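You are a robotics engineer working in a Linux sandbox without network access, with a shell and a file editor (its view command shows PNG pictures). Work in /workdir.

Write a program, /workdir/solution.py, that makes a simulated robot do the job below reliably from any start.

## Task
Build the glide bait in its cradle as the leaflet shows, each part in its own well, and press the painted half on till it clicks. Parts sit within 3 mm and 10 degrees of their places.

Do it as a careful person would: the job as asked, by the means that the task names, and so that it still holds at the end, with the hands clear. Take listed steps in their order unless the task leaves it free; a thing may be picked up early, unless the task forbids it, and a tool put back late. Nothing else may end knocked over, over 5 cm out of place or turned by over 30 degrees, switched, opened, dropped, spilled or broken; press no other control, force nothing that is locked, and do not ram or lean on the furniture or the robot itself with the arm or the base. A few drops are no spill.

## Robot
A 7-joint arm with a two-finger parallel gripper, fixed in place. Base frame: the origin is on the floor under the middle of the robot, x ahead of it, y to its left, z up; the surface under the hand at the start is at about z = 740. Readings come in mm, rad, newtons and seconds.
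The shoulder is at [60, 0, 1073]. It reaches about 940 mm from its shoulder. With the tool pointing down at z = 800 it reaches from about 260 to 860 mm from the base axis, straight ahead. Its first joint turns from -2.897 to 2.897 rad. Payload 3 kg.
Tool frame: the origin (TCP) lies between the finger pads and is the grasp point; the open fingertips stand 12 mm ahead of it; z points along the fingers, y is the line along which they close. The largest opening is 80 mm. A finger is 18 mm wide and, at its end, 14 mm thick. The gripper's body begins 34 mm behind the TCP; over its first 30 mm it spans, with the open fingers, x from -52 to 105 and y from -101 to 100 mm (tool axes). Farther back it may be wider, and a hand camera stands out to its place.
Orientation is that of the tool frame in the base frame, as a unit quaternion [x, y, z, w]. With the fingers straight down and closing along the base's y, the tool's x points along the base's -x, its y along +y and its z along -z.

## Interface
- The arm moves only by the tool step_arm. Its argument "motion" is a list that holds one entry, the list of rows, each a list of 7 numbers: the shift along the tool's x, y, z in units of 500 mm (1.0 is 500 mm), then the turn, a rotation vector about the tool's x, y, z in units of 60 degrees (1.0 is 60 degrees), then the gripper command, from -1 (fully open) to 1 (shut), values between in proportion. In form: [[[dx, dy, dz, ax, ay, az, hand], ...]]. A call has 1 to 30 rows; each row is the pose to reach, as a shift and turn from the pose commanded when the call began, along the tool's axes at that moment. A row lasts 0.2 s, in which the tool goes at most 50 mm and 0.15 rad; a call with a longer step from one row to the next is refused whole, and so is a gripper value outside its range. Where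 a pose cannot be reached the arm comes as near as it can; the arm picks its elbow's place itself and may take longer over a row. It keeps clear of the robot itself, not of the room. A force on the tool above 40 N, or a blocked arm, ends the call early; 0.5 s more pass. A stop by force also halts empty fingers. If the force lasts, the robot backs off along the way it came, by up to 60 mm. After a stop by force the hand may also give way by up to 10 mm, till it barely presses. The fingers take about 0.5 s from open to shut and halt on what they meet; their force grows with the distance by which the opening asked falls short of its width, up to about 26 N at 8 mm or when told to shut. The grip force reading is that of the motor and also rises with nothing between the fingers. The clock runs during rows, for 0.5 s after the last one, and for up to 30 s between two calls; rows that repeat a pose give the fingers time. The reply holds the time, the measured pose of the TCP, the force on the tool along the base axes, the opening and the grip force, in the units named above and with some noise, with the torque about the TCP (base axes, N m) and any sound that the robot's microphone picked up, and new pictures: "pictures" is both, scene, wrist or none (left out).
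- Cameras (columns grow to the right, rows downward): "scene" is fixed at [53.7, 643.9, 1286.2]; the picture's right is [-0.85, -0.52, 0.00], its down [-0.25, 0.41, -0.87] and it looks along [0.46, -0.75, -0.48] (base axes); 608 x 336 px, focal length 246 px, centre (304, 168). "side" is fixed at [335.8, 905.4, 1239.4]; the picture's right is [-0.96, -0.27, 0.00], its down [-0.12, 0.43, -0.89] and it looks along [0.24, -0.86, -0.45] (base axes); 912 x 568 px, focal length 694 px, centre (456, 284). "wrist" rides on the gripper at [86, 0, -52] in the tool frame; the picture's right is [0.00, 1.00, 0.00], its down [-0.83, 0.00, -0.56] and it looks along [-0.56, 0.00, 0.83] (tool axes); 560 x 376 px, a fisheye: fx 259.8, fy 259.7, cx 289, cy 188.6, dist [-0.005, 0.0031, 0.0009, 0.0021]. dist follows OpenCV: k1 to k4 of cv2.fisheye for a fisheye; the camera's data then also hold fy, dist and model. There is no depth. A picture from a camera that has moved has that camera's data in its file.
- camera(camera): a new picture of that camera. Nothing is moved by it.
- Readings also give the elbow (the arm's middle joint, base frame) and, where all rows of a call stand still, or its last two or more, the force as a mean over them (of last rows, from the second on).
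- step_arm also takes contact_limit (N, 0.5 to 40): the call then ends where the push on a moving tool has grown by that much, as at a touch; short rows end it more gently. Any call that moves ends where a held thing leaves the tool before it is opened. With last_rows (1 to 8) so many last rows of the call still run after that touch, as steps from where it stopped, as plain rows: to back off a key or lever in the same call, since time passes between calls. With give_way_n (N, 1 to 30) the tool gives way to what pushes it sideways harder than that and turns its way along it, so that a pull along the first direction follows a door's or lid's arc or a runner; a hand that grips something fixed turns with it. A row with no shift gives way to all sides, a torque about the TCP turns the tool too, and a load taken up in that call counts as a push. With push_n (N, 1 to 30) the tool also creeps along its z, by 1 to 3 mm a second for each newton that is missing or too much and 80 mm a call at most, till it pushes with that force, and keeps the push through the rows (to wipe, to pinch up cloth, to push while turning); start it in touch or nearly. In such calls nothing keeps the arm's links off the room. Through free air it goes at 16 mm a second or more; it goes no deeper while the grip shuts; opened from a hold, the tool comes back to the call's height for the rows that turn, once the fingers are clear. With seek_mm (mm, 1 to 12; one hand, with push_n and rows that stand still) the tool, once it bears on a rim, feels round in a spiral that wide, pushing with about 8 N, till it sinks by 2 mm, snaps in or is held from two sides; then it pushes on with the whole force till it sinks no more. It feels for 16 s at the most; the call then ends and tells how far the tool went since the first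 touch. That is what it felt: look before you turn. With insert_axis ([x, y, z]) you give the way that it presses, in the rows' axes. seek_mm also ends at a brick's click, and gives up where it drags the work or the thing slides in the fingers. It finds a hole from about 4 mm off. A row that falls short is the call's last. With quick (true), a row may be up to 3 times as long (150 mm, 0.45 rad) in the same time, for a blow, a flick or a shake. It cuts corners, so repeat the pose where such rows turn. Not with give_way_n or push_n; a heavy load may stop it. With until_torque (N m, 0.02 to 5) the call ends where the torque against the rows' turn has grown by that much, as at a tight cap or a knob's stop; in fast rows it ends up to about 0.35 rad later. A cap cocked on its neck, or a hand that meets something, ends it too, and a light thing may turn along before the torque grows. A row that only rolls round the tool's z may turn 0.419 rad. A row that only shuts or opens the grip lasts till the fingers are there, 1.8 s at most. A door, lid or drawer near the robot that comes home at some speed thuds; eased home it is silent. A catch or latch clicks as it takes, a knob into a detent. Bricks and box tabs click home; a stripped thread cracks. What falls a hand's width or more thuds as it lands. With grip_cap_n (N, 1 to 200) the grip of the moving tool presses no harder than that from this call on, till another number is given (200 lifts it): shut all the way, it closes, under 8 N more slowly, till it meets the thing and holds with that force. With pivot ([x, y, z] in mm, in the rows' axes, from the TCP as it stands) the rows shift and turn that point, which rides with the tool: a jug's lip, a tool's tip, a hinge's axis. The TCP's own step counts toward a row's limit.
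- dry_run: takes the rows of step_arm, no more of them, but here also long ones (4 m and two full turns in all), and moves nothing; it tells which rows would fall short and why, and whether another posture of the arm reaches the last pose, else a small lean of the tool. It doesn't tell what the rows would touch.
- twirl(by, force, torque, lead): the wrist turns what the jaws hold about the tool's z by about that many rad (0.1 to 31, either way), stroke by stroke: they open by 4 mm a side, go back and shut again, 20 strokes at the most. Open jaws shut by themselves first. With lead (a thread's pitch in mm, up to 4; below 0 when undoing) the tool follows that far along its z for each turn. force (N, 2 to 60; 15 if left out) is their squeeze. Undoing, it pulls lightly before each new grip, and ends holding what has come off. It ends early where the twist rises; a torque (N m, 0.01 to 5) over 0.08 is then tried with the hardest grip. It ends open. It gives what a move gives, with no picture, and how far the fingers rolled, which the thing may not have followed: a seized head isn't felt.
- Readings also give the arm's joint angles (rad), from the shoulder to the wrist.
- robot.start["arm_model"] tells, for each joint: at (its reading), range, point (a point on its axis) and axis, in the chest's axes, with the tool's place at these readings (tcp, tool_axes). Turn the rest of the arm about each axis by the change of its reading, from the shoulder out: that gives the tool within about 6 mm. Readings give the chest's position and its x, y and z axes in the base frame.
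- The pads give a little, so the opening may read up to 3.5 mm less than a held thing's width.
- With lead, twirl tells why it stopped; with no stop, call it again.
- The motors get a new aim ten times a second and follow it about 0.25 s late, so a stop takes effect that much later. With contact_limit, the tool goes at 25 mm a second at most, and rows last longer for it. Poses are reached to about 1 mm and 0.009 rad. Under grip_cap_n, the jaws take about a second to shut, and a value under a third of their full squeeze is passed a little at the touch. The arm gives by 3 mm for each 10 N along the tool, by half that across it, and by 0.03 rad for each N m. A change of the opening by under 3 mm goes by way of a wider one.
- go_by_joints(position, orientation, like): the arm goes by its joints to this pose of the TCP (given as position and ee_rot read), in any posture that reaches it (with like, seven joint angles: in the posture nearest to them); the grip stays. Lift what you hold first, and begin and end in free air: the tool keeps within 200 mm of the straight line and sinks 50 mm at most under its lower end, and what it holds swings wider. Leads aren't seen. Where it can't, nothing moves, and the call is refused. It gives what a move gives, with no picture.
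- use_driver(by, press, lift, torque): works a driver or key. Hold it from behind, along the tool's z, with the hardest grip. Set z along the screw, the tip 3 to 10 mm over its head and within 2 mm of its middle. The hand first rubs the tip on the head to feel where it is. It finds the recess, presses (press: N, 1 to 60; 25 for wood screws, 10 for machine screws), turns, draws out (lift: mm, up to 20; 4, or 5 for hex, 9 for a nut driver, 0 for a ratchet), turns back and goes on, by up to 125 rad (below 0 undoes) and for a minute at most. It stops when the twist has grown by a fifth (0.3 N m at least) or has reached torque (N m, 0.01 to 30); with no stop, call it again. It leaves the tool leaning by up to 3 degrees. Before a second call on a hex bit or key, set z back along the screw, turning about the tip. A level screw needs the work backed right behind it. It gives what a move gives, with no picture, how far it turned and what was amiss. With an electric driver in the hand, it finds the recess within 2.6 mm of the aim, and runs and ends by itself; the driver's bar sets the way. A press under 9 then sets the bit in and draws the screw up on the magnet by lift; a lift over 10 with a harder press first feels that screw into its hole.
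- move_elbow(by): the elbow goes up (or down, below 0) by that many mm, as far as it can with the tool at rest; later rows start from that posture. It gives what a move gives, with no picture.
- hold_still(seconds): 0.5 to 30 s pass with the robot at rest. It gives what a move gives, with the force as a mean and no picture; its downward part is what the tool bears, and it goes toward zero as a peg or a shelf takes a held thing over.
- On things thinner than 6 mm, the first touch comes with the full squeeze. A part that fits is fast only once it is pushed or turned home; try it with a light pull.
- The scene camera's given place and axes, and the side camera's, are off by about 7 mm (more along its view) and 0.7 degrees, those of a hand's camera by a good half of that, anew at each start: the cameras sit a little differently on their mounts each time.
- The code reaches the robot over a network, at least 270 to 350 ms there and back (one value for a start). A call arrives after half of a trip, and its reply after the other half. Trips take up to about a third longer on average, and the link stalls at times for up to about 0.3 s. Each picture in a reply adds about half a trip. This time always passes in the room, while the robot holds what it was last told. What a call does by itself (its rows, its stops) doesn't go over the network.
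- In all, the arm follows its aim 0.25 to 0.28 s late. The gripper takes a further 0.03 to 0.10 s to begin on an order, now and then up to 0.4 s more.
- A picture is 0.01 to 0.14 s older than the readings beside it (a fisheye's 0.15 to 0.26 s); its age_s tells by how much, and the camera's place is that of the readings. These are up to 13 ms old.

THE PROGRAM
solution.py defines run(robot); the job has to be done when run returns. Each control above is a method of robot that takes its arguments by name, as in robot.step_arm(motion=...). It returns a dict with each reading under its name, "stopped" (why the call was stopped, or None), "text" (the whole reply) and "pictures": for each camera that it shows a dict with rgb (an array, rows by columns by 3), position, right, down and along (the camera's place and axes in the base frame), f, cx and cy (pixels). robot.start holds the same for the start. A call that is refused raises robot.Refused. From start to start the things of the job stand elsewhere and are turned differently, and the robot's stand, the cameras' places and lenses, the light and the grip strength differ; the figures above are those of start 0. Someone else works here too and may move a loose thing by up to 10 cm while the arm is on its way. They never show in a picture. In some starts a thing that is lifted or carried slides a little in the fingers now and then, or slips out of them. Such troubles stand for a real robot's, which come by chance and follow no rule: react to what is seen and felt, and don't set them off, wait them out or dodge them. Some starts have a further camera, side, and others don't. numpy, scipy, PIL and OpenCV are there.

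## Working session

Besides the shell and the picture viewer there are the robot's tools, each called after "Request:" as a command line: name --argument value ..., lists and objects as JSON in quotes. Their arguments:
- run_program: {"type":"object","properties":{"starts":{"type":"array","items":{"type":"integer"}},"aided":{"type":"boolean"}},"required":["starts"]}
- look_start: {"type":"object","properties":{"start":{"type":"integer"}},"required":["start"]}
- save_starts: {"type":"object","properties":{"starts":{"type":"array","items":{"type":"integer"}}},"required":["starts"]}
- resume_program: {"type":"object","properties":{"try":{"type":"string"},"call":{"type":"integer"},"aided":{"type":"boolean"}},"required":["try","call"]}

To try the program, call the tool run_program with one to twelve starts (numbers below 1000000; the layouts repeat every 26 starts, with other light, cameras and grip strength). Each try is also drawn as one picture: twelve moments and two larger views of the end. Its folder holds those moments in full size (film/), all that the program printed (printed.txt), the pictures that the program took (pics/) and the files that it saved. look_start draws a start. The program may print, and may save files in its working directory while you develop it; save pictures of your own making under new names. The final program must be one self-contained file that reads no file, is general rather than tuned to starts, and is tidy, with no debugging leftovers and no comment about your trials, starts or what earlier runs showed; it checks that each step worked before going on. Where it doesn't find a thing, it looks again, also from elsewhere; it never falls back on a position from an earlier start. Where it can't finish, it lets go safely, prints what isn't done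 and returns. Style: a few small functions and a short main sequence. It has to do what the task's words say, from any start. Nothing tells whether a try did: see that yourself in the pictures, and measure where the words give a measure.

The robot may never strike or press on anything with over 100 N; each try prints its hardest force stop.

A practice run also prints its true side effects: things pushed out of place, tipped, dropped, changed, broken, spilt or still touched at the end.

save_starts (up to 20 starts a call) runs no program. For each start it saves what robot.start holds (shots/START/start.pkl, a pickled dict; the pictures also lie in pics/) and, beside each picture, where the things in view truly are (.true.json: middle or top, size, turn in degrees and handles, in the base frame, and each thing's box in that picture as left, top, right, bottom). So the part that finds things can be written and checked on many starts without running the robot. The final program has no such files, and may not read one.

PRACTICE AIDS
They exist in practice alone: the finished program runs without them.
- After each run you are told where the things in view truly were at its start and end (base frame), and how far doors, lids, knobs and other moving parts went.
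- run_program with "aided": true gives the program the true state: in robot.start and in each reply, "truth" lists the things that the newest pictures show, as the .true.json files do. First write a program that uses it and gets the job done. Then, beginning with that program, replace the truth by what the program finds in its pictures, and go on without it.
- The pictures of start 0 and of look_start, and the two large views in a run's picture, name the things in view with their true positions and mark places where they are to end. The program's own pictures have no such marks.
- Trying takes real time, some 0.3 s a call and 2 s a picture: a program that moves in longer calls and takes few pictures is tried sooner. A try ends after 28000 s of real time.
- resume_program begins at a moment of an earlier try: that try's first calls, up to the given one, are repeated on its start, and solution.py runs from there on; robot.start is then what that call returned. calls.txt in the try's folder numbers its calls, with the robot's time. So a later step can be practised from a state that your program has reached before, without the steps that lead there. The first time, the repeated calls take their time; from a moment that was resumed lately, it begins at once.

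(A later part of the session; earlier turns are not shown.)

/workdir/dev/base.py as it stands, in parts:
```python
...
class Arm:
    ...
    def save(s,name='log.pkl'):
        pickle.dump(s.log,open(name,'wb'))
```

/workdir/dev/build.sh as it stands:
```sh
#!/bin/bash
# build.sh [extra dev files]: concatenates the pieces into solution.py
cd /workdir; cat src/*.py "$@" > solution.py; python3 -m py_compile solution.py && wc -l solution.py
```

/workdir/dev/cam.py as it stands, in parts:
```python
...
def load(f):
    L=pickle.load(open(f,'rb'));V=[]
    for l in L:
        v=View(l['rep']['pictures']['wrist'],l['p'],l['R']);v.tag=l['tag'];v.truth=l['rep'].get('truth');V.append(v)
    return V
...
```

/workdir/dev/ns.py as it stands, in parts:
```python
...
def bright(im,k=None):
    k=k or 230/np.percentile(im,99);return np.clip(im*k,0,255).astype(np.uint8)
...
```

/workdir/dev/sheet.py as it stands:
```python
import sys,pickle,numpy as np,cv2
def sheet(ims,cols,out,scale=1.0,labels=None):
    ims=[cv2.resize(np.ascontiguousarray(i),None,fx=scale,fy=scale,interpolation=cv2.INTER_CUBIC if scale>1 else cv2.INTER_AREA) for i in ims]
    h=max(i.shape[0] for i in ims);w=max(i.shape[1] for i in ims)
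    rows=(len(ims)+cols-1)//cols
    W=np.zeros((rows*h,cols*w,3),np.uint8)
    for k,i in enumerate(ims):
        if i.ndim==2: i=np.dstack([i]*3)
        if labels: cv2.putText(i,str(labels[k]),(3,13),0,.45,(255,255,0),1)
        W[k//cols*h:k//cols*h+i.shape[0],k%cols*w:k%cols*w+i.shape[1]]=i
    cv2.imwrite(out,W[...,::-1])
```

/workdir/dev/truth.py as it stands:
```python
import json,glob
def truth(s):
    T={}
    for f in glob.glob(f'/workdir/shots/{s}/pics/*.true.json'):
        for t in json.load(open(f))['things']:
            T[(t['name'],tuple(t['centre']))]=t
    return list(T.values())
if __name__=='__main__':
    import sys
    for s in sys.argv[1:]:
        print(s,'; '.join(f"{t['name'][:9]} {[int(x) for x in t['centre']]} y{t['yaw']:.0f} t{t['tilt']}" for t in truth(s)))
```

View /workdir/runs/032_start105/film.png

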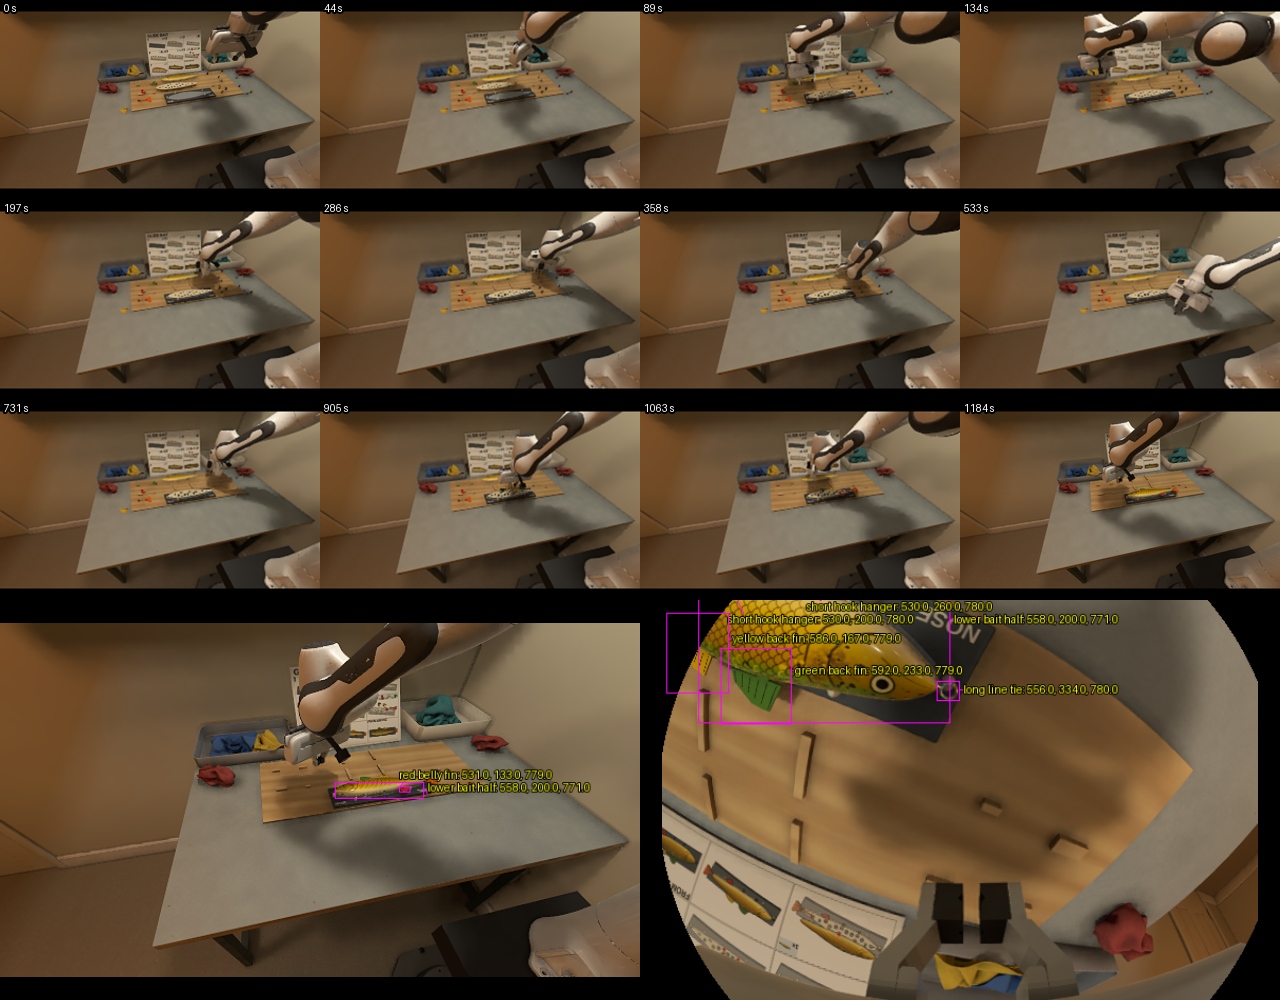

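```bash
cd /workdir; for p in "108 24[0-9]" "112 34[0-6]" "121 28[0-9]"; do set -- $p; grep -h "^$2 " runs/032_start$1/notes.txt | grep "plan\|see" | cut -c1-200; done; grep -h HEARD runs/032_start*/notes.txt | cut -c1-150; grep -c " plan .* None " runs/03[02]_start*/notes.txt; cat dev/ns.py; cat /tmp/p79.py
```

```text
244 t698 see (green fin) 1.00 green fin [-381.5  140.9  -29.1] up [ 0.35 -0.22  0.91] 0.84 [-0.3 -0.9]
244 t698 plan (green fin -40 17) park 7.49 None 46.00 lean 32.00 32.00 grip [15.5  0.1 10.7]
340 t1018 see (red fin) 1.00 red fin [-383.2  153.5  -29.4] up [ 0.   -0.01  1.  ] 0.90 [ 1.1 -0.5]
340 t1018 plan (red fin 60 -14) park 10.78 None 22.00 lean 33.95 33.95 grip [-5.7 -1.2 15.8]
284 t850 see (tail fin) 1.00 tail fin [-427.4  176.3  -29.4] up [-0.  0.  1.] 0.90 [ 0.7 -0.9]
284 t850 plan (tail fin 108.40 -5) park 13.37 None 26.00 lean 42.00 42.00 grip [33.1  0.5 11.2]
364 t1103 HEARD snap
353 t1146 HEARD snap
500 t1488 HEARD snap
371 t1057 HEARD snap
362 t1080 HEARD snap
357 t1108 HEARD snap
405 t1441 HEARD snap
479 t1438 HEARD snap
359 t1106 HEARD snap
361 t1110 HEARD pop
414 t1251 HEARD snap
392 t1213 HEARD snap
295 t878 HEARD thud
352 t1057 HEARD snap
runs/030_start100/notes.txt:0
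runs/030_start101/notes.txt:0
runs/030_start102/notes.txt:0
runs/030_start103/notes.txt:1
runs/030_start117/notes.txt:1
runs/030_start79/notes.txt:0
runs/030_start80/notes.txt:0
runs/030_start87/notes.txt:0
runs/030_start88/notes.txt:2
runs/030_start89/notes.txt:2
runs/030_start90/notes.txt:0
runs/030_start96/notes.txt:2
runs/032_start104/notes.txt:0
runs/032_start105/notes.txt:0
runs/032_start107/notes.txt:0
runs/032_start108/notes.txt:1
runs/032_start109/notes.txt:1
runs/032_start110/notes.txt:1
runs/032_start111/notes.txt:0
runs/032_start112/notes.txt:1
runs/032_start118/notes.txt:0
runs/032_start119/notes.txt:0
runs/032_start120/notes.txt:1
runs/032_start121/notes.txt:1
"""loads the src pieces into one namespace for offline work"""
import glob,sys,pickle,os
sys.path.insert(0,'/workdir/dev')
for _f in sorted(glob.glob('/workdir/src/*.py')): exec(compile(open(_f).read(),_f,'exec'))
from sheet import sheet
np.set_printoptions(suppress=True,linewidth=170,precision=2)
def bright(im,k=None):
    k=k or 230/np.percentile(im,99);return np.clip(im*k,0,255).astype(np.uint8)
def new_mount(): return pose([0,42.0,-92.3])@np.eye(4)
def overlay(view,items,centre,half=None,n=240,**sight):
    c=view.project(np.array(centre,float)); half=half or 45
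    k=n/(2*half); M=np.array([[k,0,n/2-k*c[0]],[0,k,n/2-k*c[1]]])
    im=bright(cv2.warpAffine(view.rgb,M,(n,n),flags=cv2.INTER_CUBIC))
    for shape,T,col in items:
        uv=seen_edges(shape,T,view,**sight)[1]
        for q in uv*k+M[:,2]: cv2.circle(im,tuple((q*8).astype(int).tolist()),6,col,-1,cv2.LINE_AA,3)
    return im
def old_views(f,mount):
    V=[]
    for l in pickle.load(open(f,'rb')):
        pic=l['rep']['pictures']['wrist'];v=View(pic,pose(l['p'],l['R']),80,mount);v.tag=l['tag']
        v.given=pose(pic['position'],v.given[:3,:3]);V.append(v)
    return V
def load(run):
    L=pickle.load(open(glob.glob(f'/workdir/runs/{run}*/log.pkl')[0] if not run.endswith('.pkl') else run,'rb'))
    for l in L:
        for p in l[2]['pictures'].values(): p['rgb']=cv2.imdecode(p['rgb'],1)
    return L
def views_of(L,mount=None):
    mount=pose(CAMERA_AT@CAMERA_AXES) if mount is None else mount;V=[]
    for k,(name,kw,r,tag) in enumerate(L):
        if r['pictures']:
            v=View(r['pictures']['wrist'],pose(r['position'],Rot.from_quat(r['ee_rot']).as_matrix()),r['opening'],mount);v.tag=tag;v.k=k;V.append(v)
    return V
from truth import truth
def true_bench(s):
    t=[t for t in truth(s) if t['name'].startswith('lower')][0]
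    return pose([*t['centre'][:2],773],rot(z=t['yaw']))@pose([0,-103,6.4])
def calibrated(run,s):
    f=f'/workdir/dev/cache/{run}_mount.pkl';V=views_of(load(run))
    if os.path.exists(f): V[0].mount[:],T=pickle.load(open(f,'rb'));return V,T
    L=[v for v in V if v.tag=='cal'];face=face_shape(LEAFLET)
    T=fit(face,true_bench(s)@pose([0,103,-6.4]),L,(10,7,5,3,2,1.4,1,1),calibrate=True)
    print(s,T[:3,3],rotvec(T),V[0].mount[:3,3]-CAMERA_AT@CAMERA_AXES,rotvec(V[0].mount),np.round(match(face,T,L),2))
    for v in L: del v.tensor
    pickle.dump((V[0].mount,T),open(f,'wb'));return V,T
def note(*a,**k): pass
def tag(*a): pass
def notes(run): return pickle.load(open(glob.glob(f'/workdir/runs/{run}*/notes.pkl')[0],'rb'))
def bench_of(st):
    def f(x):
        t=Thing(x[0],x[1],x[2]);t.T=x[3];return t
    b=Bench(st['frame']);b.face=st.get('face',b.frame);b.ground=st['ground'];b.grey=st['grey'];b.halves={k:f(x) for k,x in st['halves'].items()};b.loose=[f(x) for x in st['loose']];b.seated={k:f(x) for k,x in st['seated'].items()}
    return b
exec(open('/workdir/dev/ns.py').read())
for run,k,kind in (('030_start79',102,'weight'),('030_start102',123,'rattle'),('030_start90',127,'weight'),('021_start27',151,'weight'),('026_start73',160,'dowel'),('030_start89',284,'green fin')):
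    N,S=notes(run);st=[s for s in S if s['call']<k][-1];b=bench_of(st)
    T=[n[3]['T'] for n in N if n[0]==k and n[2]=='see'][0]
    th=min(b.loose,key=lambda t:norm(t.middle-T[:3,3]));th.put(kind,rested(kind,T));w=[w for w in LEAFLET if w not in b.seated][0]
    b.loose=[o for o in b.loose if o.T is not None or not th.covers(o.middle)]
    def show(n,p):
        if not p: print(' ',n,None);return
        F=inv(b.frame)@p.pick;P=apply(F,HAND);Q=apply(F,finger_points(p.opening))
        need=min(g for g in range(-12,40) if (P[:,2]-np.roll(b.ground,g,0)[cells(P)]).min()>0 or g==39)
        print(' ',n,round(p.cost,1),p.width,p.opening,'lean',round(angle(p.pick[:3,2],-UP)),'y',F[:3,1].round(2),'peg',apply(inv(p.pick),th.T[:3,3]).round(1),'nudge',need,'fing',(Q[:,2]-b.ground[cells(Q)]).min().round(1),Q[:,0].min().round(1))
    print(run,b.local(T[:3,3]),'sheet side',MAP_X[(b.ground[300+300]>-30)&(MAP_X<240)].max());show("step",plan_step(b,th,w))
    if '79' in run or '27' in run:
      for b.give in (8,16):
        print('give',b.give);show('ins',plan_insertion(b,th,w));show('park',plan_parking(b,th));show('fetch',plan_fetching(b,th))
```

```bash
cd /workdir; python3 - <<'E'
import pickle, numpy as np
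np.set_printoptions(suppress=True,precision=2,linewidth=200)
for s,lo,hi in ((104,176,183),(105,303,311),(108,319,328)):
    print('==',s)
    L=pickle.load(open(f'runs/032_start{s}/log.pkl','rb'))
    for i in range(lo,hi):
        n,kw,r,t=L[i]
        print(i,n,t,len(kw.get('motion',[[]])[0]),kw['motion'][0][-1][-1],r['position'],r['ft_force'],r['opening'],(r['stopped'] or '')[:70])
E
grep -h "^17[4-9] \|^18[0-3] " runs/032_start104/notes.txt | grep -v " off " | cut -c1-200
```

```text
== 104
176 step_arm locate 1 0.6 [682.0, -137.3, 789.2] [0.3, 0.8, -0.4] 15.5 
177 step_arm hover 7 0.6 [607.4, -175.5, 796.2] [-0.6, -0.1, 1.1] 15.5 
178 step_arm hover 7 0.6 [610.1, -173.8, 771.4] [0.5, 0.4, 0.0] 15.5 
179 step_arm hover 1 1.0 [609.9, -174.1, 773.2] [-0.9, 0.4, 2.2] 6.6 stopped in row 1: the force on the tool passed its limit at 40 N (the 
180 step_arm hover 4 1.0 [609.8, -173.0, 795.1] [0.1, -0.2, 0.1] 6.6 
181 step_arm carry 19 1.0 [553.2, -30.6, 811.3] [0.0, -0.7, -0.2] 6.6 
182 step_arm carry 2 1.0 [555.7, -30.2, 805.8] [-0.8, -1.3, 0.1] 6.6 
== 105
303 step_arm carry 1 0.575 [553.1, 91.8, 796.2] [0.3, -0.4, 0.7] 17.1 
304 step_arm carry 3 0.575 [553.3, 91.8, 794.0] [0.2, 0.5, 0.3] 17.1 
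305 step_arm carry 1 1.0 [553.2, 91.7, 794.1] [0.8, -0.1, 0.5] 10.9 
306 step_arm carry 4 1.0 [553.6, 92.6, 794.1] [0.3, -0.3, -0.1] 10.9 
307 step_arm carry 1 0.575 [553.7, 92.1, 794.7] [0.7, -1.4, 0.3] 23.4 stopped in row 1: the force on the tool passed its limit at 40 N (the 
308 step_arm ease 20 0.575 [553.4, 92.1, 808.5] [-0.5, 0.4, 0.4] 17.2 
309 step_arm ease 10 0.575 [553.5, 92.3, 811.8] [-0.6, 0.3, 0.2] 17.2 
310 step_arm check 11 0.575 [632.2, 325.9, 845.8] [0.3, -0.1, 0.3] 17.2 
== 108
319 step_arm ease 2 0.575 [553.4, 90.6, 817.9] [1.1, -0.3, 0.4] 16.7 
320 step_arm ease 2 0.575 [551.7, 90.2, 806.1] [-0.8, -0.5, 0.3] 16.7 
321 step_arm ease 18 0.575 [553.9, 92.9, 793.7] [-0.1, 0.9, -0.5] 16.7 
322 step_arm ease 1 1.0 [554.0, 92.9, 793.8] [-0.1, -0.5, -0.4] 10.9 
323 step_arm ease 4 1.0 [554.3, 93.0, 793.8] [-1.1, -2.5, -0.6] 10.9 
324 step_arm ease 1 0.575 [555.3, 91.8, 793.9] [-1.0, -2.4, 0.1] 23.0 stopped in row 1: the force on the tool passed its limit at 40 N (the 
325 step_arm ease 20 0.575 [555.1, 92.6, 808.0] [-0.2, 0.4, 0.0] 16.8 
326 step_arm ease 10 0.575 [554.3, 92.7, 811.7] [0.2, -0.8, 1.1] 16.8 
327 step_arm look at 7 0.575 [611.3, 1.1, 838.3] [0.3, 0.4, -0.8] 16.8 
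175 t523 see (dowel) 0.47 dowel [224.1  50.2 -20.6] up [ 0.01 -0.    1.  ] 0.86 [-0.2  0.5]
175 t523 plan (dowel 80 -4) insert 0.41 8 16.00 lean 0.00 0.00 grip [ 0.   0.  14.4]
177 t528 hover [ 0.02 -0.01 -0.05] (0.80 137.21)
178 t531 approach False [ 0.2 -0.  -1.2] (0.50 0.40 0.00)
179 t532 closed 6.60 8 (-0.90 0.40 2.20)
181 t538 in hand 0.57 0.62 0.77 6.60
181 t538 face [ 0.45 -0.41  0.11] 0.38 (0.88 498.43)
183 t542 lowered [ 0.56 -0.23  0.33] (-2.80 0.40 4.30) False
```

```bash
cd /workdir; grep -h "^35[0-9] \|^3[67][0-9] " runs/032_start118/notes.txt | grep -v " off " | cut -c1-200; python3 - <<'E'
import pickle, numpy as np
np.set_printoptions(suppress=True,precision=2,linewidth=200)
for s,lo,hi in ((118,350,367),(121,349,356)):
    print('==',s)
    L=pickle.load(open(f'runs/032_start{s}/log.pkl','rb'))
    for i in range(lo,hi):
        n,kw,r,t=L[i]
        print(i,r['t'],t,len(kw.get('motion',[[]])[0]),round(kw['motion'][0][-1][-1],2),r['position'],r['ft_force'],r['opening'],r.get('heard'),(r['stopped'] or '')[:70])
E
grep -l "HEARD.*pop" runs/*/notes.txt; grep -h "HEARD" runs/*/notes.txt | cut -d' ' -f4- | sort | uniq -c
```

```text
350 t1082 in hand 0.05 0.64 0.80 56.70
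352 t1086 lowered [ 0.9   0.26 -0.09] (-0.80 -0.10 -2.00) False
356 t1096 seat tail fin -0.31 0.70
359 t1106 HEARD snap
360 t1108 pressed (-15 -1 16.60) -0.26 (-4.00 -0.20 21.30) None
361 t1110 HEARD pop
366 t1127 located painted half [-0.49 -0.33  0.61] [-0.   -0.    0.49] (0.85 0.49 0.58 0.49 0.99 0.63 0.43 0.45 0.43 0.43 0.56 0.51)
369 t1143 eye [-0.83  0.43  0.95] (0.99 389.64)
== 118
350 1082.3 carry 5 1.0 [556.2, 114.2, 811.8] [0.4, -0.5, -0.5] 56.7 None 
351 1084.1 carry 2 1.0 [557.0, 114.9, 807.8] [-0.6, -0.5, -1.3] 56.7 None 
352 1086.3 carry 6 1.0 [557.7, 115.0, 794.9] [-0.8, -0.1, -2.0] 56.7 None 
353 1087.7 carry 1 -0.72 [557.7, 115.1, 794.5] [0.2, -0.3, 0.7] 68.2 None 
354 1090.1 let go 7 -0.72 [557.7, 114.8, 819.7] [0.8, 0.5, 0.1] 68.2 None 
355 1093.0 look at 8 -0.72 [603.8, -3.8, 825.2] [-0.3, 0.2, 0.1] 68.2 None 
356 1095.7 look at 7 -0.72 [503.4, -6.9, 824.6] [0.1, -1.1, -0.6] 68.2 None 
357 1100.1 look at 13 -0.72 [558.0, 114.9, 824.7] [0.6, -0.1, -0.1] 68.2 None 
358 1101.6 look at 1 1.0 [558.0, 114.9, 824.9] [-0.5, -0.3, 0.2] 0.2 None 
359 1106.5 look at 20 1.0 [557.6, 115.7, 808.0] [-4.1, 2.3, 15.1] 0.2 snap 
360 1108.0 look at 3 1.0 [557.7, 115.7, 807.9] [-4.0, -0.2, 21.3] 0.2 None 
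361 1110.0 look at 5 1.0 [556.8, 115.6, 833.2] [-0.1, 0.2, -0.6] 0.2 pop 
362 1112.8 painted half 9 1.0 [598.4, -53.8, 850.6] [0.2, -1.3, 0.3] 0.2 None 
363 1116.4 painted half 12 1.0 [630.3, 226.8, 852.6] [0.4, 0.5, 0.0] 0.2 None 
364 1120.2 painted half 13 1.0 [527.5, 80.2, 874.1] [-0.1, -0.9, 1.0] 0.2 None 
365 1124.0 painted half 13 1.0 [603.9, 208.5, 880.8] [0.3, -0.1, -0.2] 0.2 None 
366 1127.3 painted half 10 1.0 [545.3, 262.5, 850.3] [-0.2, -0.2, -0.3] 0.2 None 
== 121
349 1046.0 look at 7 -0.71 [552.7, -4.8, 824.7] [0.2, -0.7, 0.1] 68.7 None 
350 1050.3 look at 14 -0.71 [607.9, 115.1, 825.0] [0.5, 0.4, 0.2] 68.7 None 
351 1051.7 look at 1 1.0 [607.8, 115.1, 825.2] [0.0, 0.0, -0.1] 0.3 None 
352 1056.6 look at 20 1.0 [608.1, 115.5, 807.2] [-2.8, -0.4, 11.5] 0.3 snap 
353 1058.0 look at 3 1.0 [608.5, 115.5, 807.2] [-5.6, 1.2, 20.1] 0.3 None 
354 1059.8 look at 5 1.0 [608.1, 115.2, 832.9] [-0.1, -0.6, 0.7] 0.3 None 
355 1062.6 painted half 9 1.0 [647.0, -52.9, 850.3] [0.1, -0.1, 0.3] 0.3 None 
runs/032_start118/notes.txt
      1 pop
     43 snap
      3 thud
```

View /workdir/runs/032_start118/film.png

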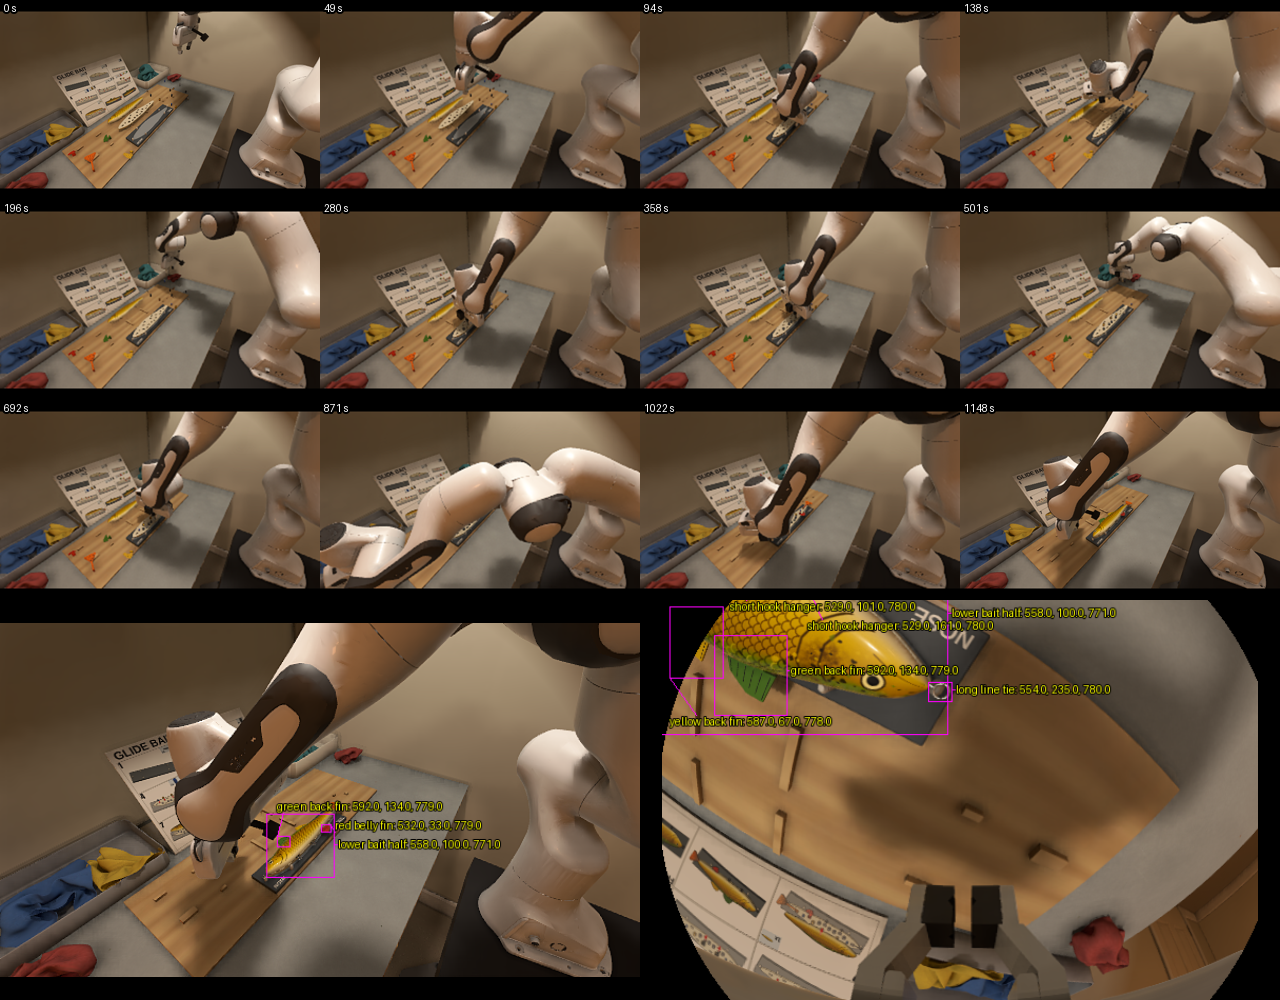

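```bash
cd /workdir; python3 - <<'E'
import pickle, numpy as np, glob
for f in sorted(glob.glob('runs/0[23]*/log.pkl')):
    try: L=pickle.load(open(f,'rb'))
    except Exception as e: continue
    if not isinstance(L[0],tuple): continue
    for i,l in enumerate(L):
        if 'snap' in str(l[2].get('heard')):
            print(f[5:18],i,[(round(x[2]['position'][2],1),x[2]['ft_force'][2],bool(x[2]['stopped'])) for x in L[i:i+2]], l[1].get('contact_limit'))
E
python3 dev/brief.py 032_start118 | cut -c1-200 | tail -32; grep -h " seat " runs/032_start118/notes.txt | tail -18 | cut -d' ' -f4- | tr '\n' ';'
```

```text
029_start61/l 195 [(807.4, 14.1, False), (807.4, 23.7, False)] 18
029_start74/l 219 [(807.2, 10.2, False), (807.2, 20.5, False)] 18
030_start100/ 428 [(807.4, 11.0, False), (807.4, 23.2, False)] 18
030_start101/ 403 [(807.5, 5.2, False), (807.4, 20.2, False)] 18
030_start102/ 352 [(807.2, 10.5, False), (807.2, 20.0, False)] 18
030_start103/ 449 [(807.4, 11.8, False), (807.4, 22.9, False)] 18
030_start117/ 375 [(807.2, 13.0, False), (807.2, 23.2, False)] 18
030_start80/l 424 [(807.2, 12.8, False), (807.2, 20.4, False)] 18
030_start87/l 372 [(807.5, 3.2, True), (833.5, 0.1, False)] 18
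030_start88/l 352 [(807.3, 12.6, False), (807.3, 21.4, False)] 18
030_start89/l 449 [(807.4, 12.0, False), (807.4, 23.3, False)] 18
030_start90/l 419 [(807.0, 9.6, False), (807.0, 19.8, False)] 18
030_start96/l 379 [(807.3, 5.0, False), (807.3, 7.5, True)] 18
032_start104/ 364 [(807.2, 13.1, False), (807.2, 22.6, False)] 18
032_start105/ 353 [(807.4, 0.9, True), (831.7, -0.6, False)] 18
032_start107/ 500 [(807.3, 12.3, False), (807.3, 25.9, False)] 18
032_start108/ 371 [(807.2, 10.5, False), (807.2, 20.8, False)] 18
032_start109/ 362 [(807.3, 9.0, False), (807.3, 20.5, False)] 18
032_start110/ 357 [(807.4, 11.5, False), (807.4, 20.3, False)] 18
032_start111/ 405 [(807.3, 12.7, False), (807.3, 24.3, False)] 18
032_start112/ 479 [(807.3, 11.6, False), (807.3, 23.7, False)] 18
032_start118/ 359 [(808.0, 15.1, False), (807.9, 21.3, False)] 18
032_start119/ 414 [(807.2, 11.5, False), (807.2, 22.8, False)] 18
032_start120/ 392 [(807.2, 13.3, False), (807.2, 20.5, False)] 18
032_start121/ 352 [(807.2, 11.5, False), (807.2, 20.1, False)] 18
17 t79 half hover [-0.05 -0.22 -0.01] -0.03 (0.96 1737.86) w56.60 L0.7
28 t108 located lower half [-0.2 0.44 0.75] [0.23 -0.03 0.14] (0.99 0.28)
34 t138 located painted half [-2.3 194.9 -22.4] [-0. -0. -0.25] (0.76 0.35 0.86 0.56 0.48 0.49 0.63 0.45 0.76 0.50 0.43 0.42)
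55 stock
57 0.65 weight [201. 164.2 -20.3] u[0. -0. 1.] 0.89 |insert 0.41 12 20 lean 0 0 hov0.83 w10.20 L1.0 S0.6/.67
70 0.64 weight [337. 86.9 -20.9] u[0. -0. 1.] 0.75 |insert 0.40 12 20 lean 0 0 hov0.87 w10.70 L8.5 L8.5 L0.3 S0.5/.67
89 0.62 weight [283.7 40.7 -21.1] u[0. -0.01 1.] 0.75 |insert 0.41 12 20 lean 0 0 hov0.70 w10.90 L0.4 S0.7/.70
102 0.55 weight [397.5 -13.7 -29.6] u[0. -0. 1.] 0.77 |insert 0.40 12 20 lean 0 0 hov0.83 w10.80 L0.8 S0.5/.64
115 0.68 rattle [386.7 86.1 -33.1] u[1. -0.03 -0.06] 0.89 |park 9.50 12 20 lean 25.07 53 hov0.85 w10.50 L4.3
126 2 rattle [87.9 -160.9 -30.1] u[0. -0. 1.] 0.88 |insert 0.41 12 20 lean 0 0 hov0.96 w10.80 L0.2 S0.6/.85
138 0.64 rattle [194.1 81.9 -21.1] u[0.01 -0.01 1.] 0.89 |insert 0.41 12 20 lean 0 0 hov0.87 w10.50 L0.3 S0.4/.79
151 0.61 rattle [186. -47. -20.7] u[-0.01 -0. 1.] 0.83 |insert 0.42 12 20 lean 0 0 hov0.80 w10.80 L0.3 S0.1/.84
164 0.53 dowel [446.3 205.2 -29.4] u[0.01 -0.01 1.] 0.75 |insert 1.30 8 16 lean 10 10 hov0.84 w6.60 L0.6 S0.1/.59
178 0.50 dowel [193. -12.1 -20.8] u[-0. -0. 1.] 0.91 |insert 0.40 8 16 lean 0 0 hov0.82 w6.90 L0.5 S0.7/.66
190 0.36 hanger [232.4 219.3 -20.5] u[0. 0.44 0.9] 0.79 |park 5.02 6 24 lean 24 24 hov0.58 w5.10 L4.6
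203 2 hanger [90.9 -163.5 -29.6] u[0.02 0.43 0.9] 0.74 |insert 3.56 6 24 lean 0 0 hov0.75 w5.00 L0.3 S0.1/.70
215 0.33 hanger [319.8 -68.2 -29.6] u[-0. -0. 1.] 0.74 |insert 1.92 6 14 lean 0 0 hov0.78 w5.00 L7.9 L0.5 S1.0/.75
231 0.28 weight [-441.4 171.5 -32.9] u[0.98 0.04 0.17] 0.34
232 0.28 tie [-439.8 170.5 -34.9] u[-0.44 0.88 0.19] 0.30
235 0.24 tie [457.7 67.5 -29.5] u[0. -0. 1.] 0.77 |insert 0.47 6 14 lean 0 0 hov0.60 w5.00 L8.0 L0.5 S-0.2/.66
252 1.00 green fin [-198.7 102.8 -20.6] u[-0.01 -0.27 0.96] 0.87 |insert 1.71 6 14 lean 16.35 0 hov0.81 w5.10 L0.8 S0.7/.79
264 1.00 yellow fin [-195.4 -39.5 -20.5] u[-0.03 -0.33 0.94] 0.89 |insert 2.28 6 14 lean 19.31 0 hov0.82 w4.90 L0.3 S1.3/.81
277 1.00 red fin [-346.6 160. -20.8] u[0.01 0.31 0.95] 0.85 |insert 4.79 6 22 lean 0.48 0 hov0.84 w5.10 L0.5 S0.4/.73
290 1.00 tail fin [-337. 29.2 -20.6] u[-0.01 0. 1.] 0.92 |insert 2.73 12 20 lean 0 0 hov0.88 w11.10 L-0.1 S6.5/.87 S7.2/.88 S1.7/.87 S1.8/.84 S0.4/.74 S0.3/.72 S0.4/.71 S0.9/.76 S0.7/.77 S0.8/.73 S4.8
341 t1050 located painted half [0. 194.5 -22.4] [-0. -0. -0.04] (0.76 0.47 0.90 0.59 0.48 0.54 0.63 0.47 0.76 0.53 0.48 0.43)
344 t1064 eye [-0.12 -0.34 0.59] (0.99 389.75)
346 t1071 half hover [0.01 -0.24 -0.] -0.10 (0.76 699.97) w56.70 ih(0.05 .64>.80) L-0.1 S-0.3/.70
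359 t1106 HEARD snap
360 t1108 pressed (-15 -1 16.60) -0.26 (-4.00 -0.20 21.30) None
361 t1110 HEARD pop
366 t1127 located painted half [-0.49 -0.33 0.61] [-0. -0. 0.49] (0.85 0.49 0.58 0.49 0.99 0.63 0.43 0.45 0.43 0.43 0.56 0.51)
369 t1143 eye [-0.83 0.43 0.95] (0.99 389.64)
weight 0.39 0.74;weight 0.29 0.72;weight 0.42 0.71;rattle 0.86 0.76;rattle 0.70 0.77;rattle 0.76 0.73;dowel 4.78 0.92;dowel 4.82 0.92;dowel 0.67 0.76;dowel 2.22 0.71;hanger 0.12 0.61;hanger 0.36 0.61;tie 0.03 0.74;green fin 0.97 0.73;yellow fin 1.10 0.74;red fin 0.13 0.79;tail fin 1.57 0.72;tail fin -0.31 0.70;
```

```bash
cd /workdir; grep -h "^29[0-9] \|^3[0-4][0-9] " runs/032_start118/notes.txt | grep -v " off " | cut -c1-140; grep -h " pressed (-15" runs/03[02]*/notes.txt | cut -d' ' -f7 | tr '\n' ' '; python3 - <<'E'
exec(open('/workdir/dev/ns.py').read())
ims=[]
for s in (118,109):
    L=load(f'032_start{s}')
    ks=[k for k,l in enumerate(L) if l[2]['pictures']][-8:-2]
    for k in ks: ims.append(bright(L[k][2]['pictures']['wrist']['rgb'][:260,40:520]))
from PIL import Image
rows=[np.hstack(ims[i:i+3]) for i in range(0,12,3)]
Image.fromarray(np.vstack(rows)).save('/tmp/a.png')
E
```

```text
290 t904 see (tail fin) 1.00 tail fin [-337.    29.2  -20.6] up [-0.01  0.    1.  ] 0.92 [ 0.8 -1.1]
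290 t904 plan (tail fin 108.40 -5) insert 2.73 12 20.00 lean 0.00 0.00 grip [ 0.   0.  15.4]
292 t914 hover [-0.07 -0.08 -0.27] (0.88 521.02)
293 t917 approach False [ 0.16 -0.11  0.41] (-0.30 -0.20 -0.20)
294 t918 closed 11.10 12 (0.20 0.00 0.20)
297 t928 in hand -0.43 0.88 0.92 11.10
297 t928 face [-0.  -1.9  0.1] 0.17 (0.94 410.74)
299 t932 lowered [ 0.48  0.99 -0.08] (-0.20 0.50 -0.50) False
307 t948 face [-0.4 -1.2  0.1] 0.32 (0.88 241.30)
307 t948 seat tail fin 6.46 0.87
318 t975 face [-0.3 -1.1  0.1] 0.31 (0.98 710.68)
318 t975 seat tail fin 7.15 0.88
329 t1002 face [-0.48 -0.86  0.15] 0.47 (0.99 711.63)
329 t1002 seat tail fin 1.66 0.87
333 t1017 face [-1.3 -0.8  0.1] 0.44 (0.99 1612.86)
333 t1017 seat weight 1.78 0.84
333 t1017 seat weight 0.39 0.74
333 t1017 seat weight 0.29 0.72
333 t1017 seat weight 0.42 0.71
333 t1017 seat rattle 0.86 0.76
333 t1017 seat rattle 0.70 0.77
333 t1017 seat rattle 0.76 0.73
333 t1017 seat dowel 4.78 0.92
333 t1017 face [-1.3 -0.8  0.1] 0.44 (0.99 1609.19)
333 t1017 seat dowel 4.82 0.92
335 t1025 face [-1.4 -1.5  0.1] 0.26 (0.98 862.88)
335 t1025 seat dowel 0.67 0.76
335 t1025 seat dowel 2.22 0.71
335 t1025 seat hanger 0.12 0.61
335 t1025 seat hanger 0.36 0.61
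335 t1025 seat tie 0.03 0.74
335 t1025 seat green fin 0.97 0.73
335 t1025 seat yellow fin 1.10 0.74
335 t1025 seat red fin 0.13 0.79
335 t1025 seat tail fin 1.57 0.72
341 t1050 located painted half [  0.  194.5 -22.4] [-0.   -0.   -0.04] (0.76 0.47 0.90 0.59 0.48 0.54 0.63 0.47 0.76 0.53 0.48 0.43)
344 t1064 eye [-0.12 -0.34  0.59] (0.99 389.75)
344 t1064 pull [-5.  -0.6  3.8  8.2 12.6 17.  21.4 25.8 26.9 26.9 26.9 26.9]
346 t1071 half hover [ 0.01 -0.24 -0.  ] -0.10 (0.76 699.97)
347 t1074 approach False [-0.46 -0.29 -0.21] (-0.40 0.20 -0.70)
348 t1076 closed 56.70 58 (-0.70 -0.80 -0.10)
-0.72 -0.63 -0.98 -0.53 -1.19 -0.82 -0.61 -0.68 -0.52 -1.22 -1.02 -0.83 -0.28 -0.66 -0.48 -0.02 -0.67 -0.84 -0.72 -0.26 -0.28 -0.75 -0.80 
```

View /tmp/a.png

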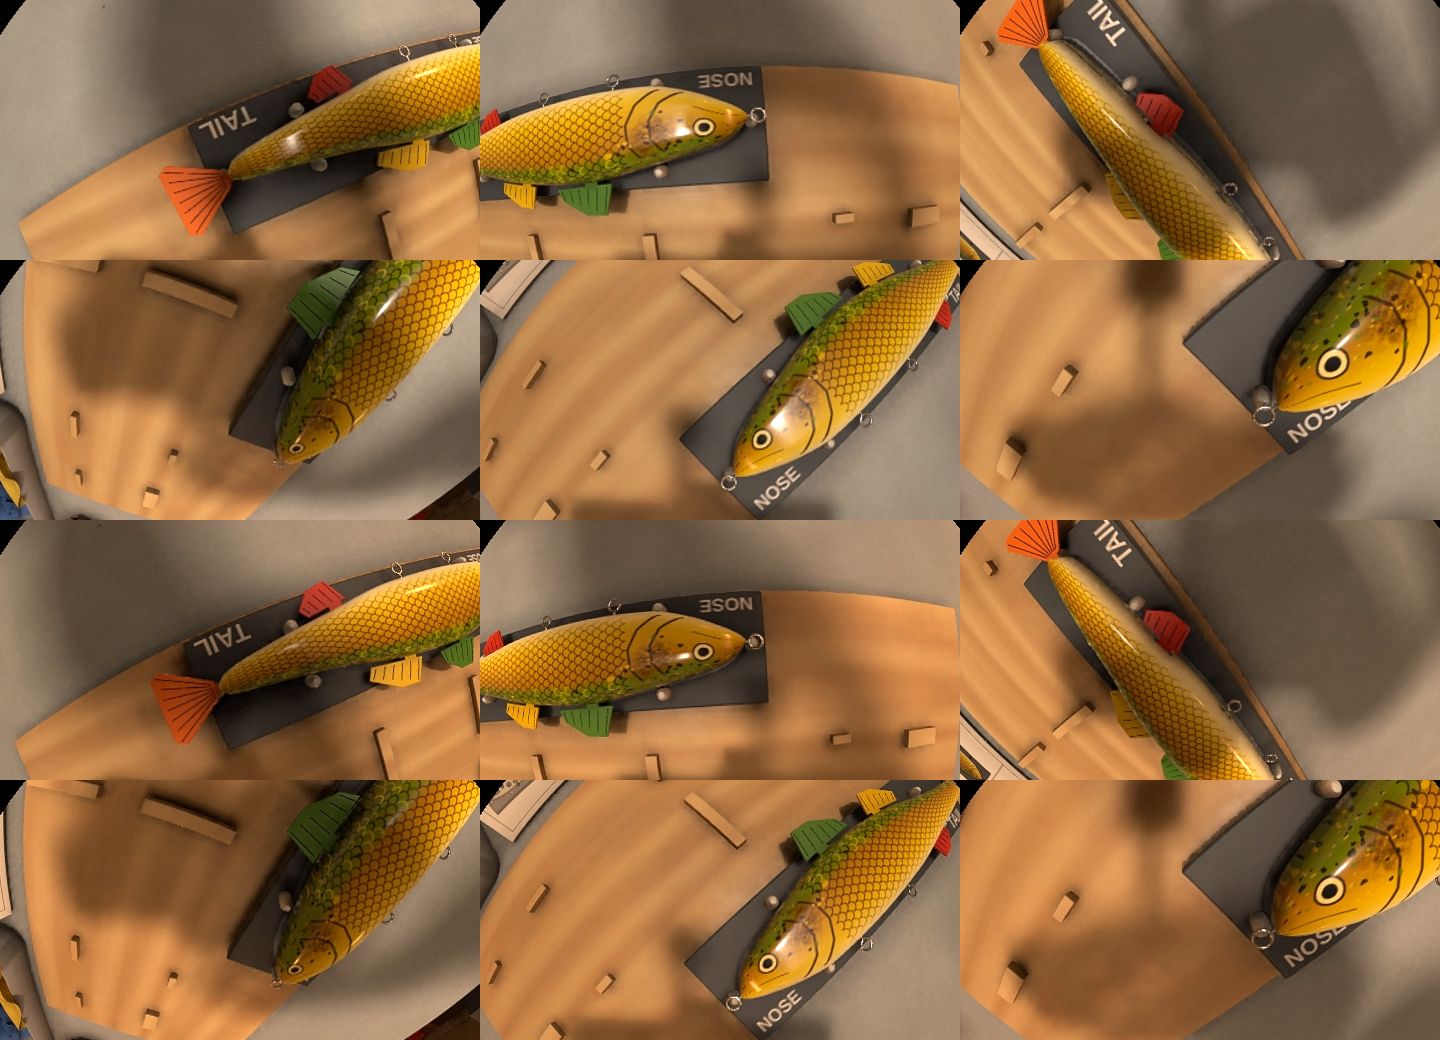

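```bash
cd /workdir; ls -t dev | head -30; grep -l "bench_of\|_STATES\|resume" dev/*.py; sed -n 358,366p runs/032_start118/calls.txt | cut -c1-160; cat dev/resume*.py 2>/dev/null | head -60
```

```text
exp4.py
rec.py
exp3.py
exp2.py
old
cache
brief.py
elbow.py
droptest.py
ed.py
insexp.py
aimerr.py
plantest.py
ns.py
resume.py
settle.py
probe.py
build.sh
collect1.py
res3.pkl
model.py
planes.pkl
fins.py
base2.py
outline.npy
c3.py
wells3.pkl
wells.py
cam.py
truth.py
dev/ns.py
dev/rec.py
dev/resume.py
358 1101.6 s step_arm
359 1106.5 s step_arm
360 1108.0 s step_arm
361 1110.0 s step_arm
362 1112.8 s step_arm
363 1116.4 s step_arm
364 1120.2 s step_arm
365 1124.0 s step_arm
366 1127.3 s step_arm
"""resume.py RUN K 'body': builds solution.py that restores checkpoint K of RUN and runs the body"""
exec(open('/workdir/dev/ns.py').read())
import base64,zlib,subprocess
N,S=notes(sys.argv[1]);st=S[int(sys.argv[2])];print('call',st['call'])
body=sys.argv[3].replace('\\n','\n').replace('\n','\n    ')
open('/tmp/resume_part.py','w').write(f'''

def run(robot):
    import pickle, base64, zlib
    st = pickle.loads(zlib.decompress(base64.b64decode({base64.b64encode(zlib.compress(pickle.dumps(st)))!r})))
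    arm = Arm(robot); arm.mount[:] = st['mount']; arm.aim, arm.grip = st['aim'], st['grip']
    def f(x):
        t = Thing(x[0], x[1], x[2]); t.T = x[3]; return t
    bench = b = Bench(st['frame']); b.ground = st['ground']; b.grey = st['grey']
    b.halves = {{k: f(x) for k, x in st['halves'].items()}}; b.loose = [f(x) for x in st['loose']]; b.seated = {{k: f(x) for k, x in st['seated'].items()}}
    checkpoint(arm, bench)
    {body}
''')
subprocess.run(['/workdir/dev/build.sh','/tmp/resume_part.py','/workdir/dev/rec.py'])
```

```bash
cd /workdir; sed -i "s/b.ground = st\['ground'\];/b.face = st['face']; b.ground = st['ground'];/" dev/resume.py; python3 dev/resume.py 032_start118 -1 'arm.aim, arm.grip = arm.tool, 0
bench.face = bench.frame @ pose((-1.0, -0.9, 0.1), rot(z=0.35)); bench.put_half("painted half", raised(bench.face, 0.6))
def peek():
    for x in (-70, 50):
        tool = aimed(apply(bench.face, (x, -28, 0)), rot(z=heading(bench.face) + 90) @ rot(y=-15) @ DOWN, 105, 0, 20)
        look_from(arm, bench, tool)
peek()
for (x, y), force in (((-85, -3), 18), ((60, -4), 18), ((-15, -1), 30), ((-15, -9), 18), ((-15, -1), 18)):
    h = press(arm, bench, (x, y, HALF_THICK + LID_Z), force); print(x, y, force, round(h, 2), arm.sounds)
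peek()'
```

```text
1849 solution.py
call 329
```

Request:
resume_program --try "032_start118" --call 361

```text
start 118: the program ran to its end; ended at 1179 s after 29 calls; force stops 1, the hardest at 43 N; side effects: none; picture: runs/033_start118/film.png
truly, at the start (base frame, mm): lower bait half middle [661.0, 99.0, 765.0], turned -90.0 degrees; grey lead weight middle [546.0, -299.0, 749.0], turned 32.0 degrees; grey lead weight middle [724.0, -102.0, 758.0], turned 173.0 degrees; grey lead weight middle [647.0, -238.0, 758.0], turned 9.0 degrees; grey lead weight middle [601.0, -185.0, 758.0], turned -139.0 degrees; brass rattle middle [642.0, -95.0, 758.0], turned -53.0 degrees; brass rattle middle [646.0, -288.0, 746.0], turned -176.0 degrees; brass rattle middle [513.0, -87.0, 758.0], turned 135.0 degrees; blue dowel middle [548.0, -94.0, 758.0], turned 4.0 degrees; blue dowel middle [766.0, -347.0, 749.0], turned -12.0 degrees; short hook hanger middle [786.0, -128.0, 754.0], turned 130.0 degrees; short hook hanger middle [495.0, -212.0, 749.0], turned 161.0 degrees; long line tie middle [636.0, -372.0, 749.0], turned 120.0 degrees; green back fin middle [676.0, 308.0, 754.0], turned -29.0 degrees; yellow back fin middle [525.0, 312.0, 754.0], turned 29.0 degrees; red belly fin middle [734.0, 449.0, 754.0], turned 70.0 degrees
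truly, at the end (base frame, mm): lower bait half middle [559.0, 98.0, 771.0], turned -90.0 degrees; grey lead weight middle [546.0, 79.0, 780.0], turned 119.0 degrees; grey lead weight middle [548.0, 179.0, 780.0], turned -135.0 degrees; grey lead weight middle [546.0, 139.0, 780.0], turned 84.0 degrees; grey lead weight middle [546.0, 119.0, 780.0], turned -59.0 degrees; brass rattle middle [566.0, 99.0, 780.0], turned 16.0 degrees; brass rattle middle [566.0, 159.0, 780.0], turned -151.0 degrees; brass rattle middle [559.0, 59.0, 780.0], turned -165.0 degrees; blue dowel middle [556.0, 19.0, 780.0], turned 42.0 degrees; blue dowel middle [559.0, 197.0, 780.0], turned 70.0 degrees; short hook hanger middle [531.0, 159.0, 780.0], turned -90.0 degrees; short hook hanger middle [531.0, 99.0, 780.0], turned -91.0 degrees; long line tie middle [557.0, 233.0, 780.0], turned -90.0 degrees; green back fin middle [593.0, 132.0, 779.0], turned -90.0 degrees; yellow back fin middle [588.0, 66.0, 778.0], turned -91.0 degrees; red belly fin middle [533.0, 31.0, 779.0], turned -90.0 degrees
-85 -3 18 -0.81 snappop
60 -4 18 0.39 snappopsnappop
-15 -1 30 -0.11 snappopsnappopsnappop
-15 -9 18 -0.11 snappopsnappopsnappopsnappop
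-15 -1 18 -0.41 snappopsnappopsnappopsnappopsnappop
calls 29 pictures 4 cpu 1 wall 95 sim 1178.2
```

```bash
cd /workdir; grep -v " off " runs/033_start118/notes.txt | cut -c1-160; python3 - <<'E'
exec(open('/workdir/dev/ns.py').read())
L=load('033_start118')
for k,l in enumerate(L):
    if l[1].get('contact_limit'): print(k,l[2]['position'],l[2]['ft_force'],l[2]['wrist_torque'])
ims=[cv2.resize(bright(l[2]['pictures']['wrist']['rgb'][10:190,40:520]),None,fx=2.5,fy=2.5,interpolation=cv2.INTER_CUBIC) for l in L[1:] if l[2]['pictures']]
from PIL import Image
Image.fromarray(np.vstack(ims[:2])).save('/tmp/a.png')
L=load('032_start118')
ims=[cv2.resize(bright(L[k][2]['pictures']['wrist']['rgb'][:280,60:500]),None,fx=1.6,fy=1.6,interpolation=cv2.INTER_CUBIC) for k in (330,331,332,333)]
Image.fromarray(np.vstack([np.hstack(ims[:2]),np.hstack(ims[2:])])).save('/tmp/b.png')
E
```

```text
5 t1123 HEARD snap
6 t1125 pressed (-85 -3 16.60) -0.81 (-8.00 -0.80 18.30) None
7 t1127 HEARD pop
10 t1135 HEARD snap
11 t1137 pressed (60 -4 16.60) 0.39 (-6.70 1.00 25.70) None
12 t1139 HEARD pop
15 t1146 HEARD snap
16 t1149 HEARD pop
16 t1149 pressed (-15 -1 16.60) -0.11 (-0.80 -1.70 5.80) stopped in row 8: the force on the tool passed its limit at 43 N (the readings are from after the stop)
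20 t1158 HEARD snap
21 t1160 pressed (-15 -9 16.60) -0.11 (-6.60 0.20 25.30) None
22 t1162 HEARD pop
25 t1170 HEARD snap
26 t1171 pressed (-15 -1 16.60) -0.41 (-7.30 -3.10 22.90) None
27 t1173 HEARD pop
5 [555.5, 184.4, 807.4] [-2.4, -1.2, 10.0] [-0.15, 0.05, -0.02]
6 [555.7, 184.4, 807.3] [-8.0, -0.8, 18.3] [-0.2, 0.09, -0.07]
10 [556.6, 40.5, 808.6] [-3.3, 2.3, 16.6] [-0.11, 0.16, 0.02]
11 [556.7, 40.5, 808.5] [-6.7, 1.0, 25.7] [-0.19, 0.19, 0.0]
15 [557.8, 115.9, 807.9] [-2.3, -0.1, 14.2] [-0.15, 0.1, 0.0]
16 [558.9, 115.9, 808.0] [-0.8, -1.7, 5.8] [-0.06, 0.08, 0.01]
20 [549.5, 115.3, 808.0] [-2.6, 0.6, 14.3] [-0.2, 0.04, -0.01]
21 [549.6, 115.4, 808.0] [-6.6, 0.2, 25.3] [-0.32, 0.07, -0.05]
25 [558.1, 116.4, 807.8] [-5.0, 0.1, 12.7] [-0.14, 0.14, -0.01]
26 [558.2, 116.4, 807.7] [-7.3, -3.1, 22.9] [-0.15, 0.16, 0.0]
```

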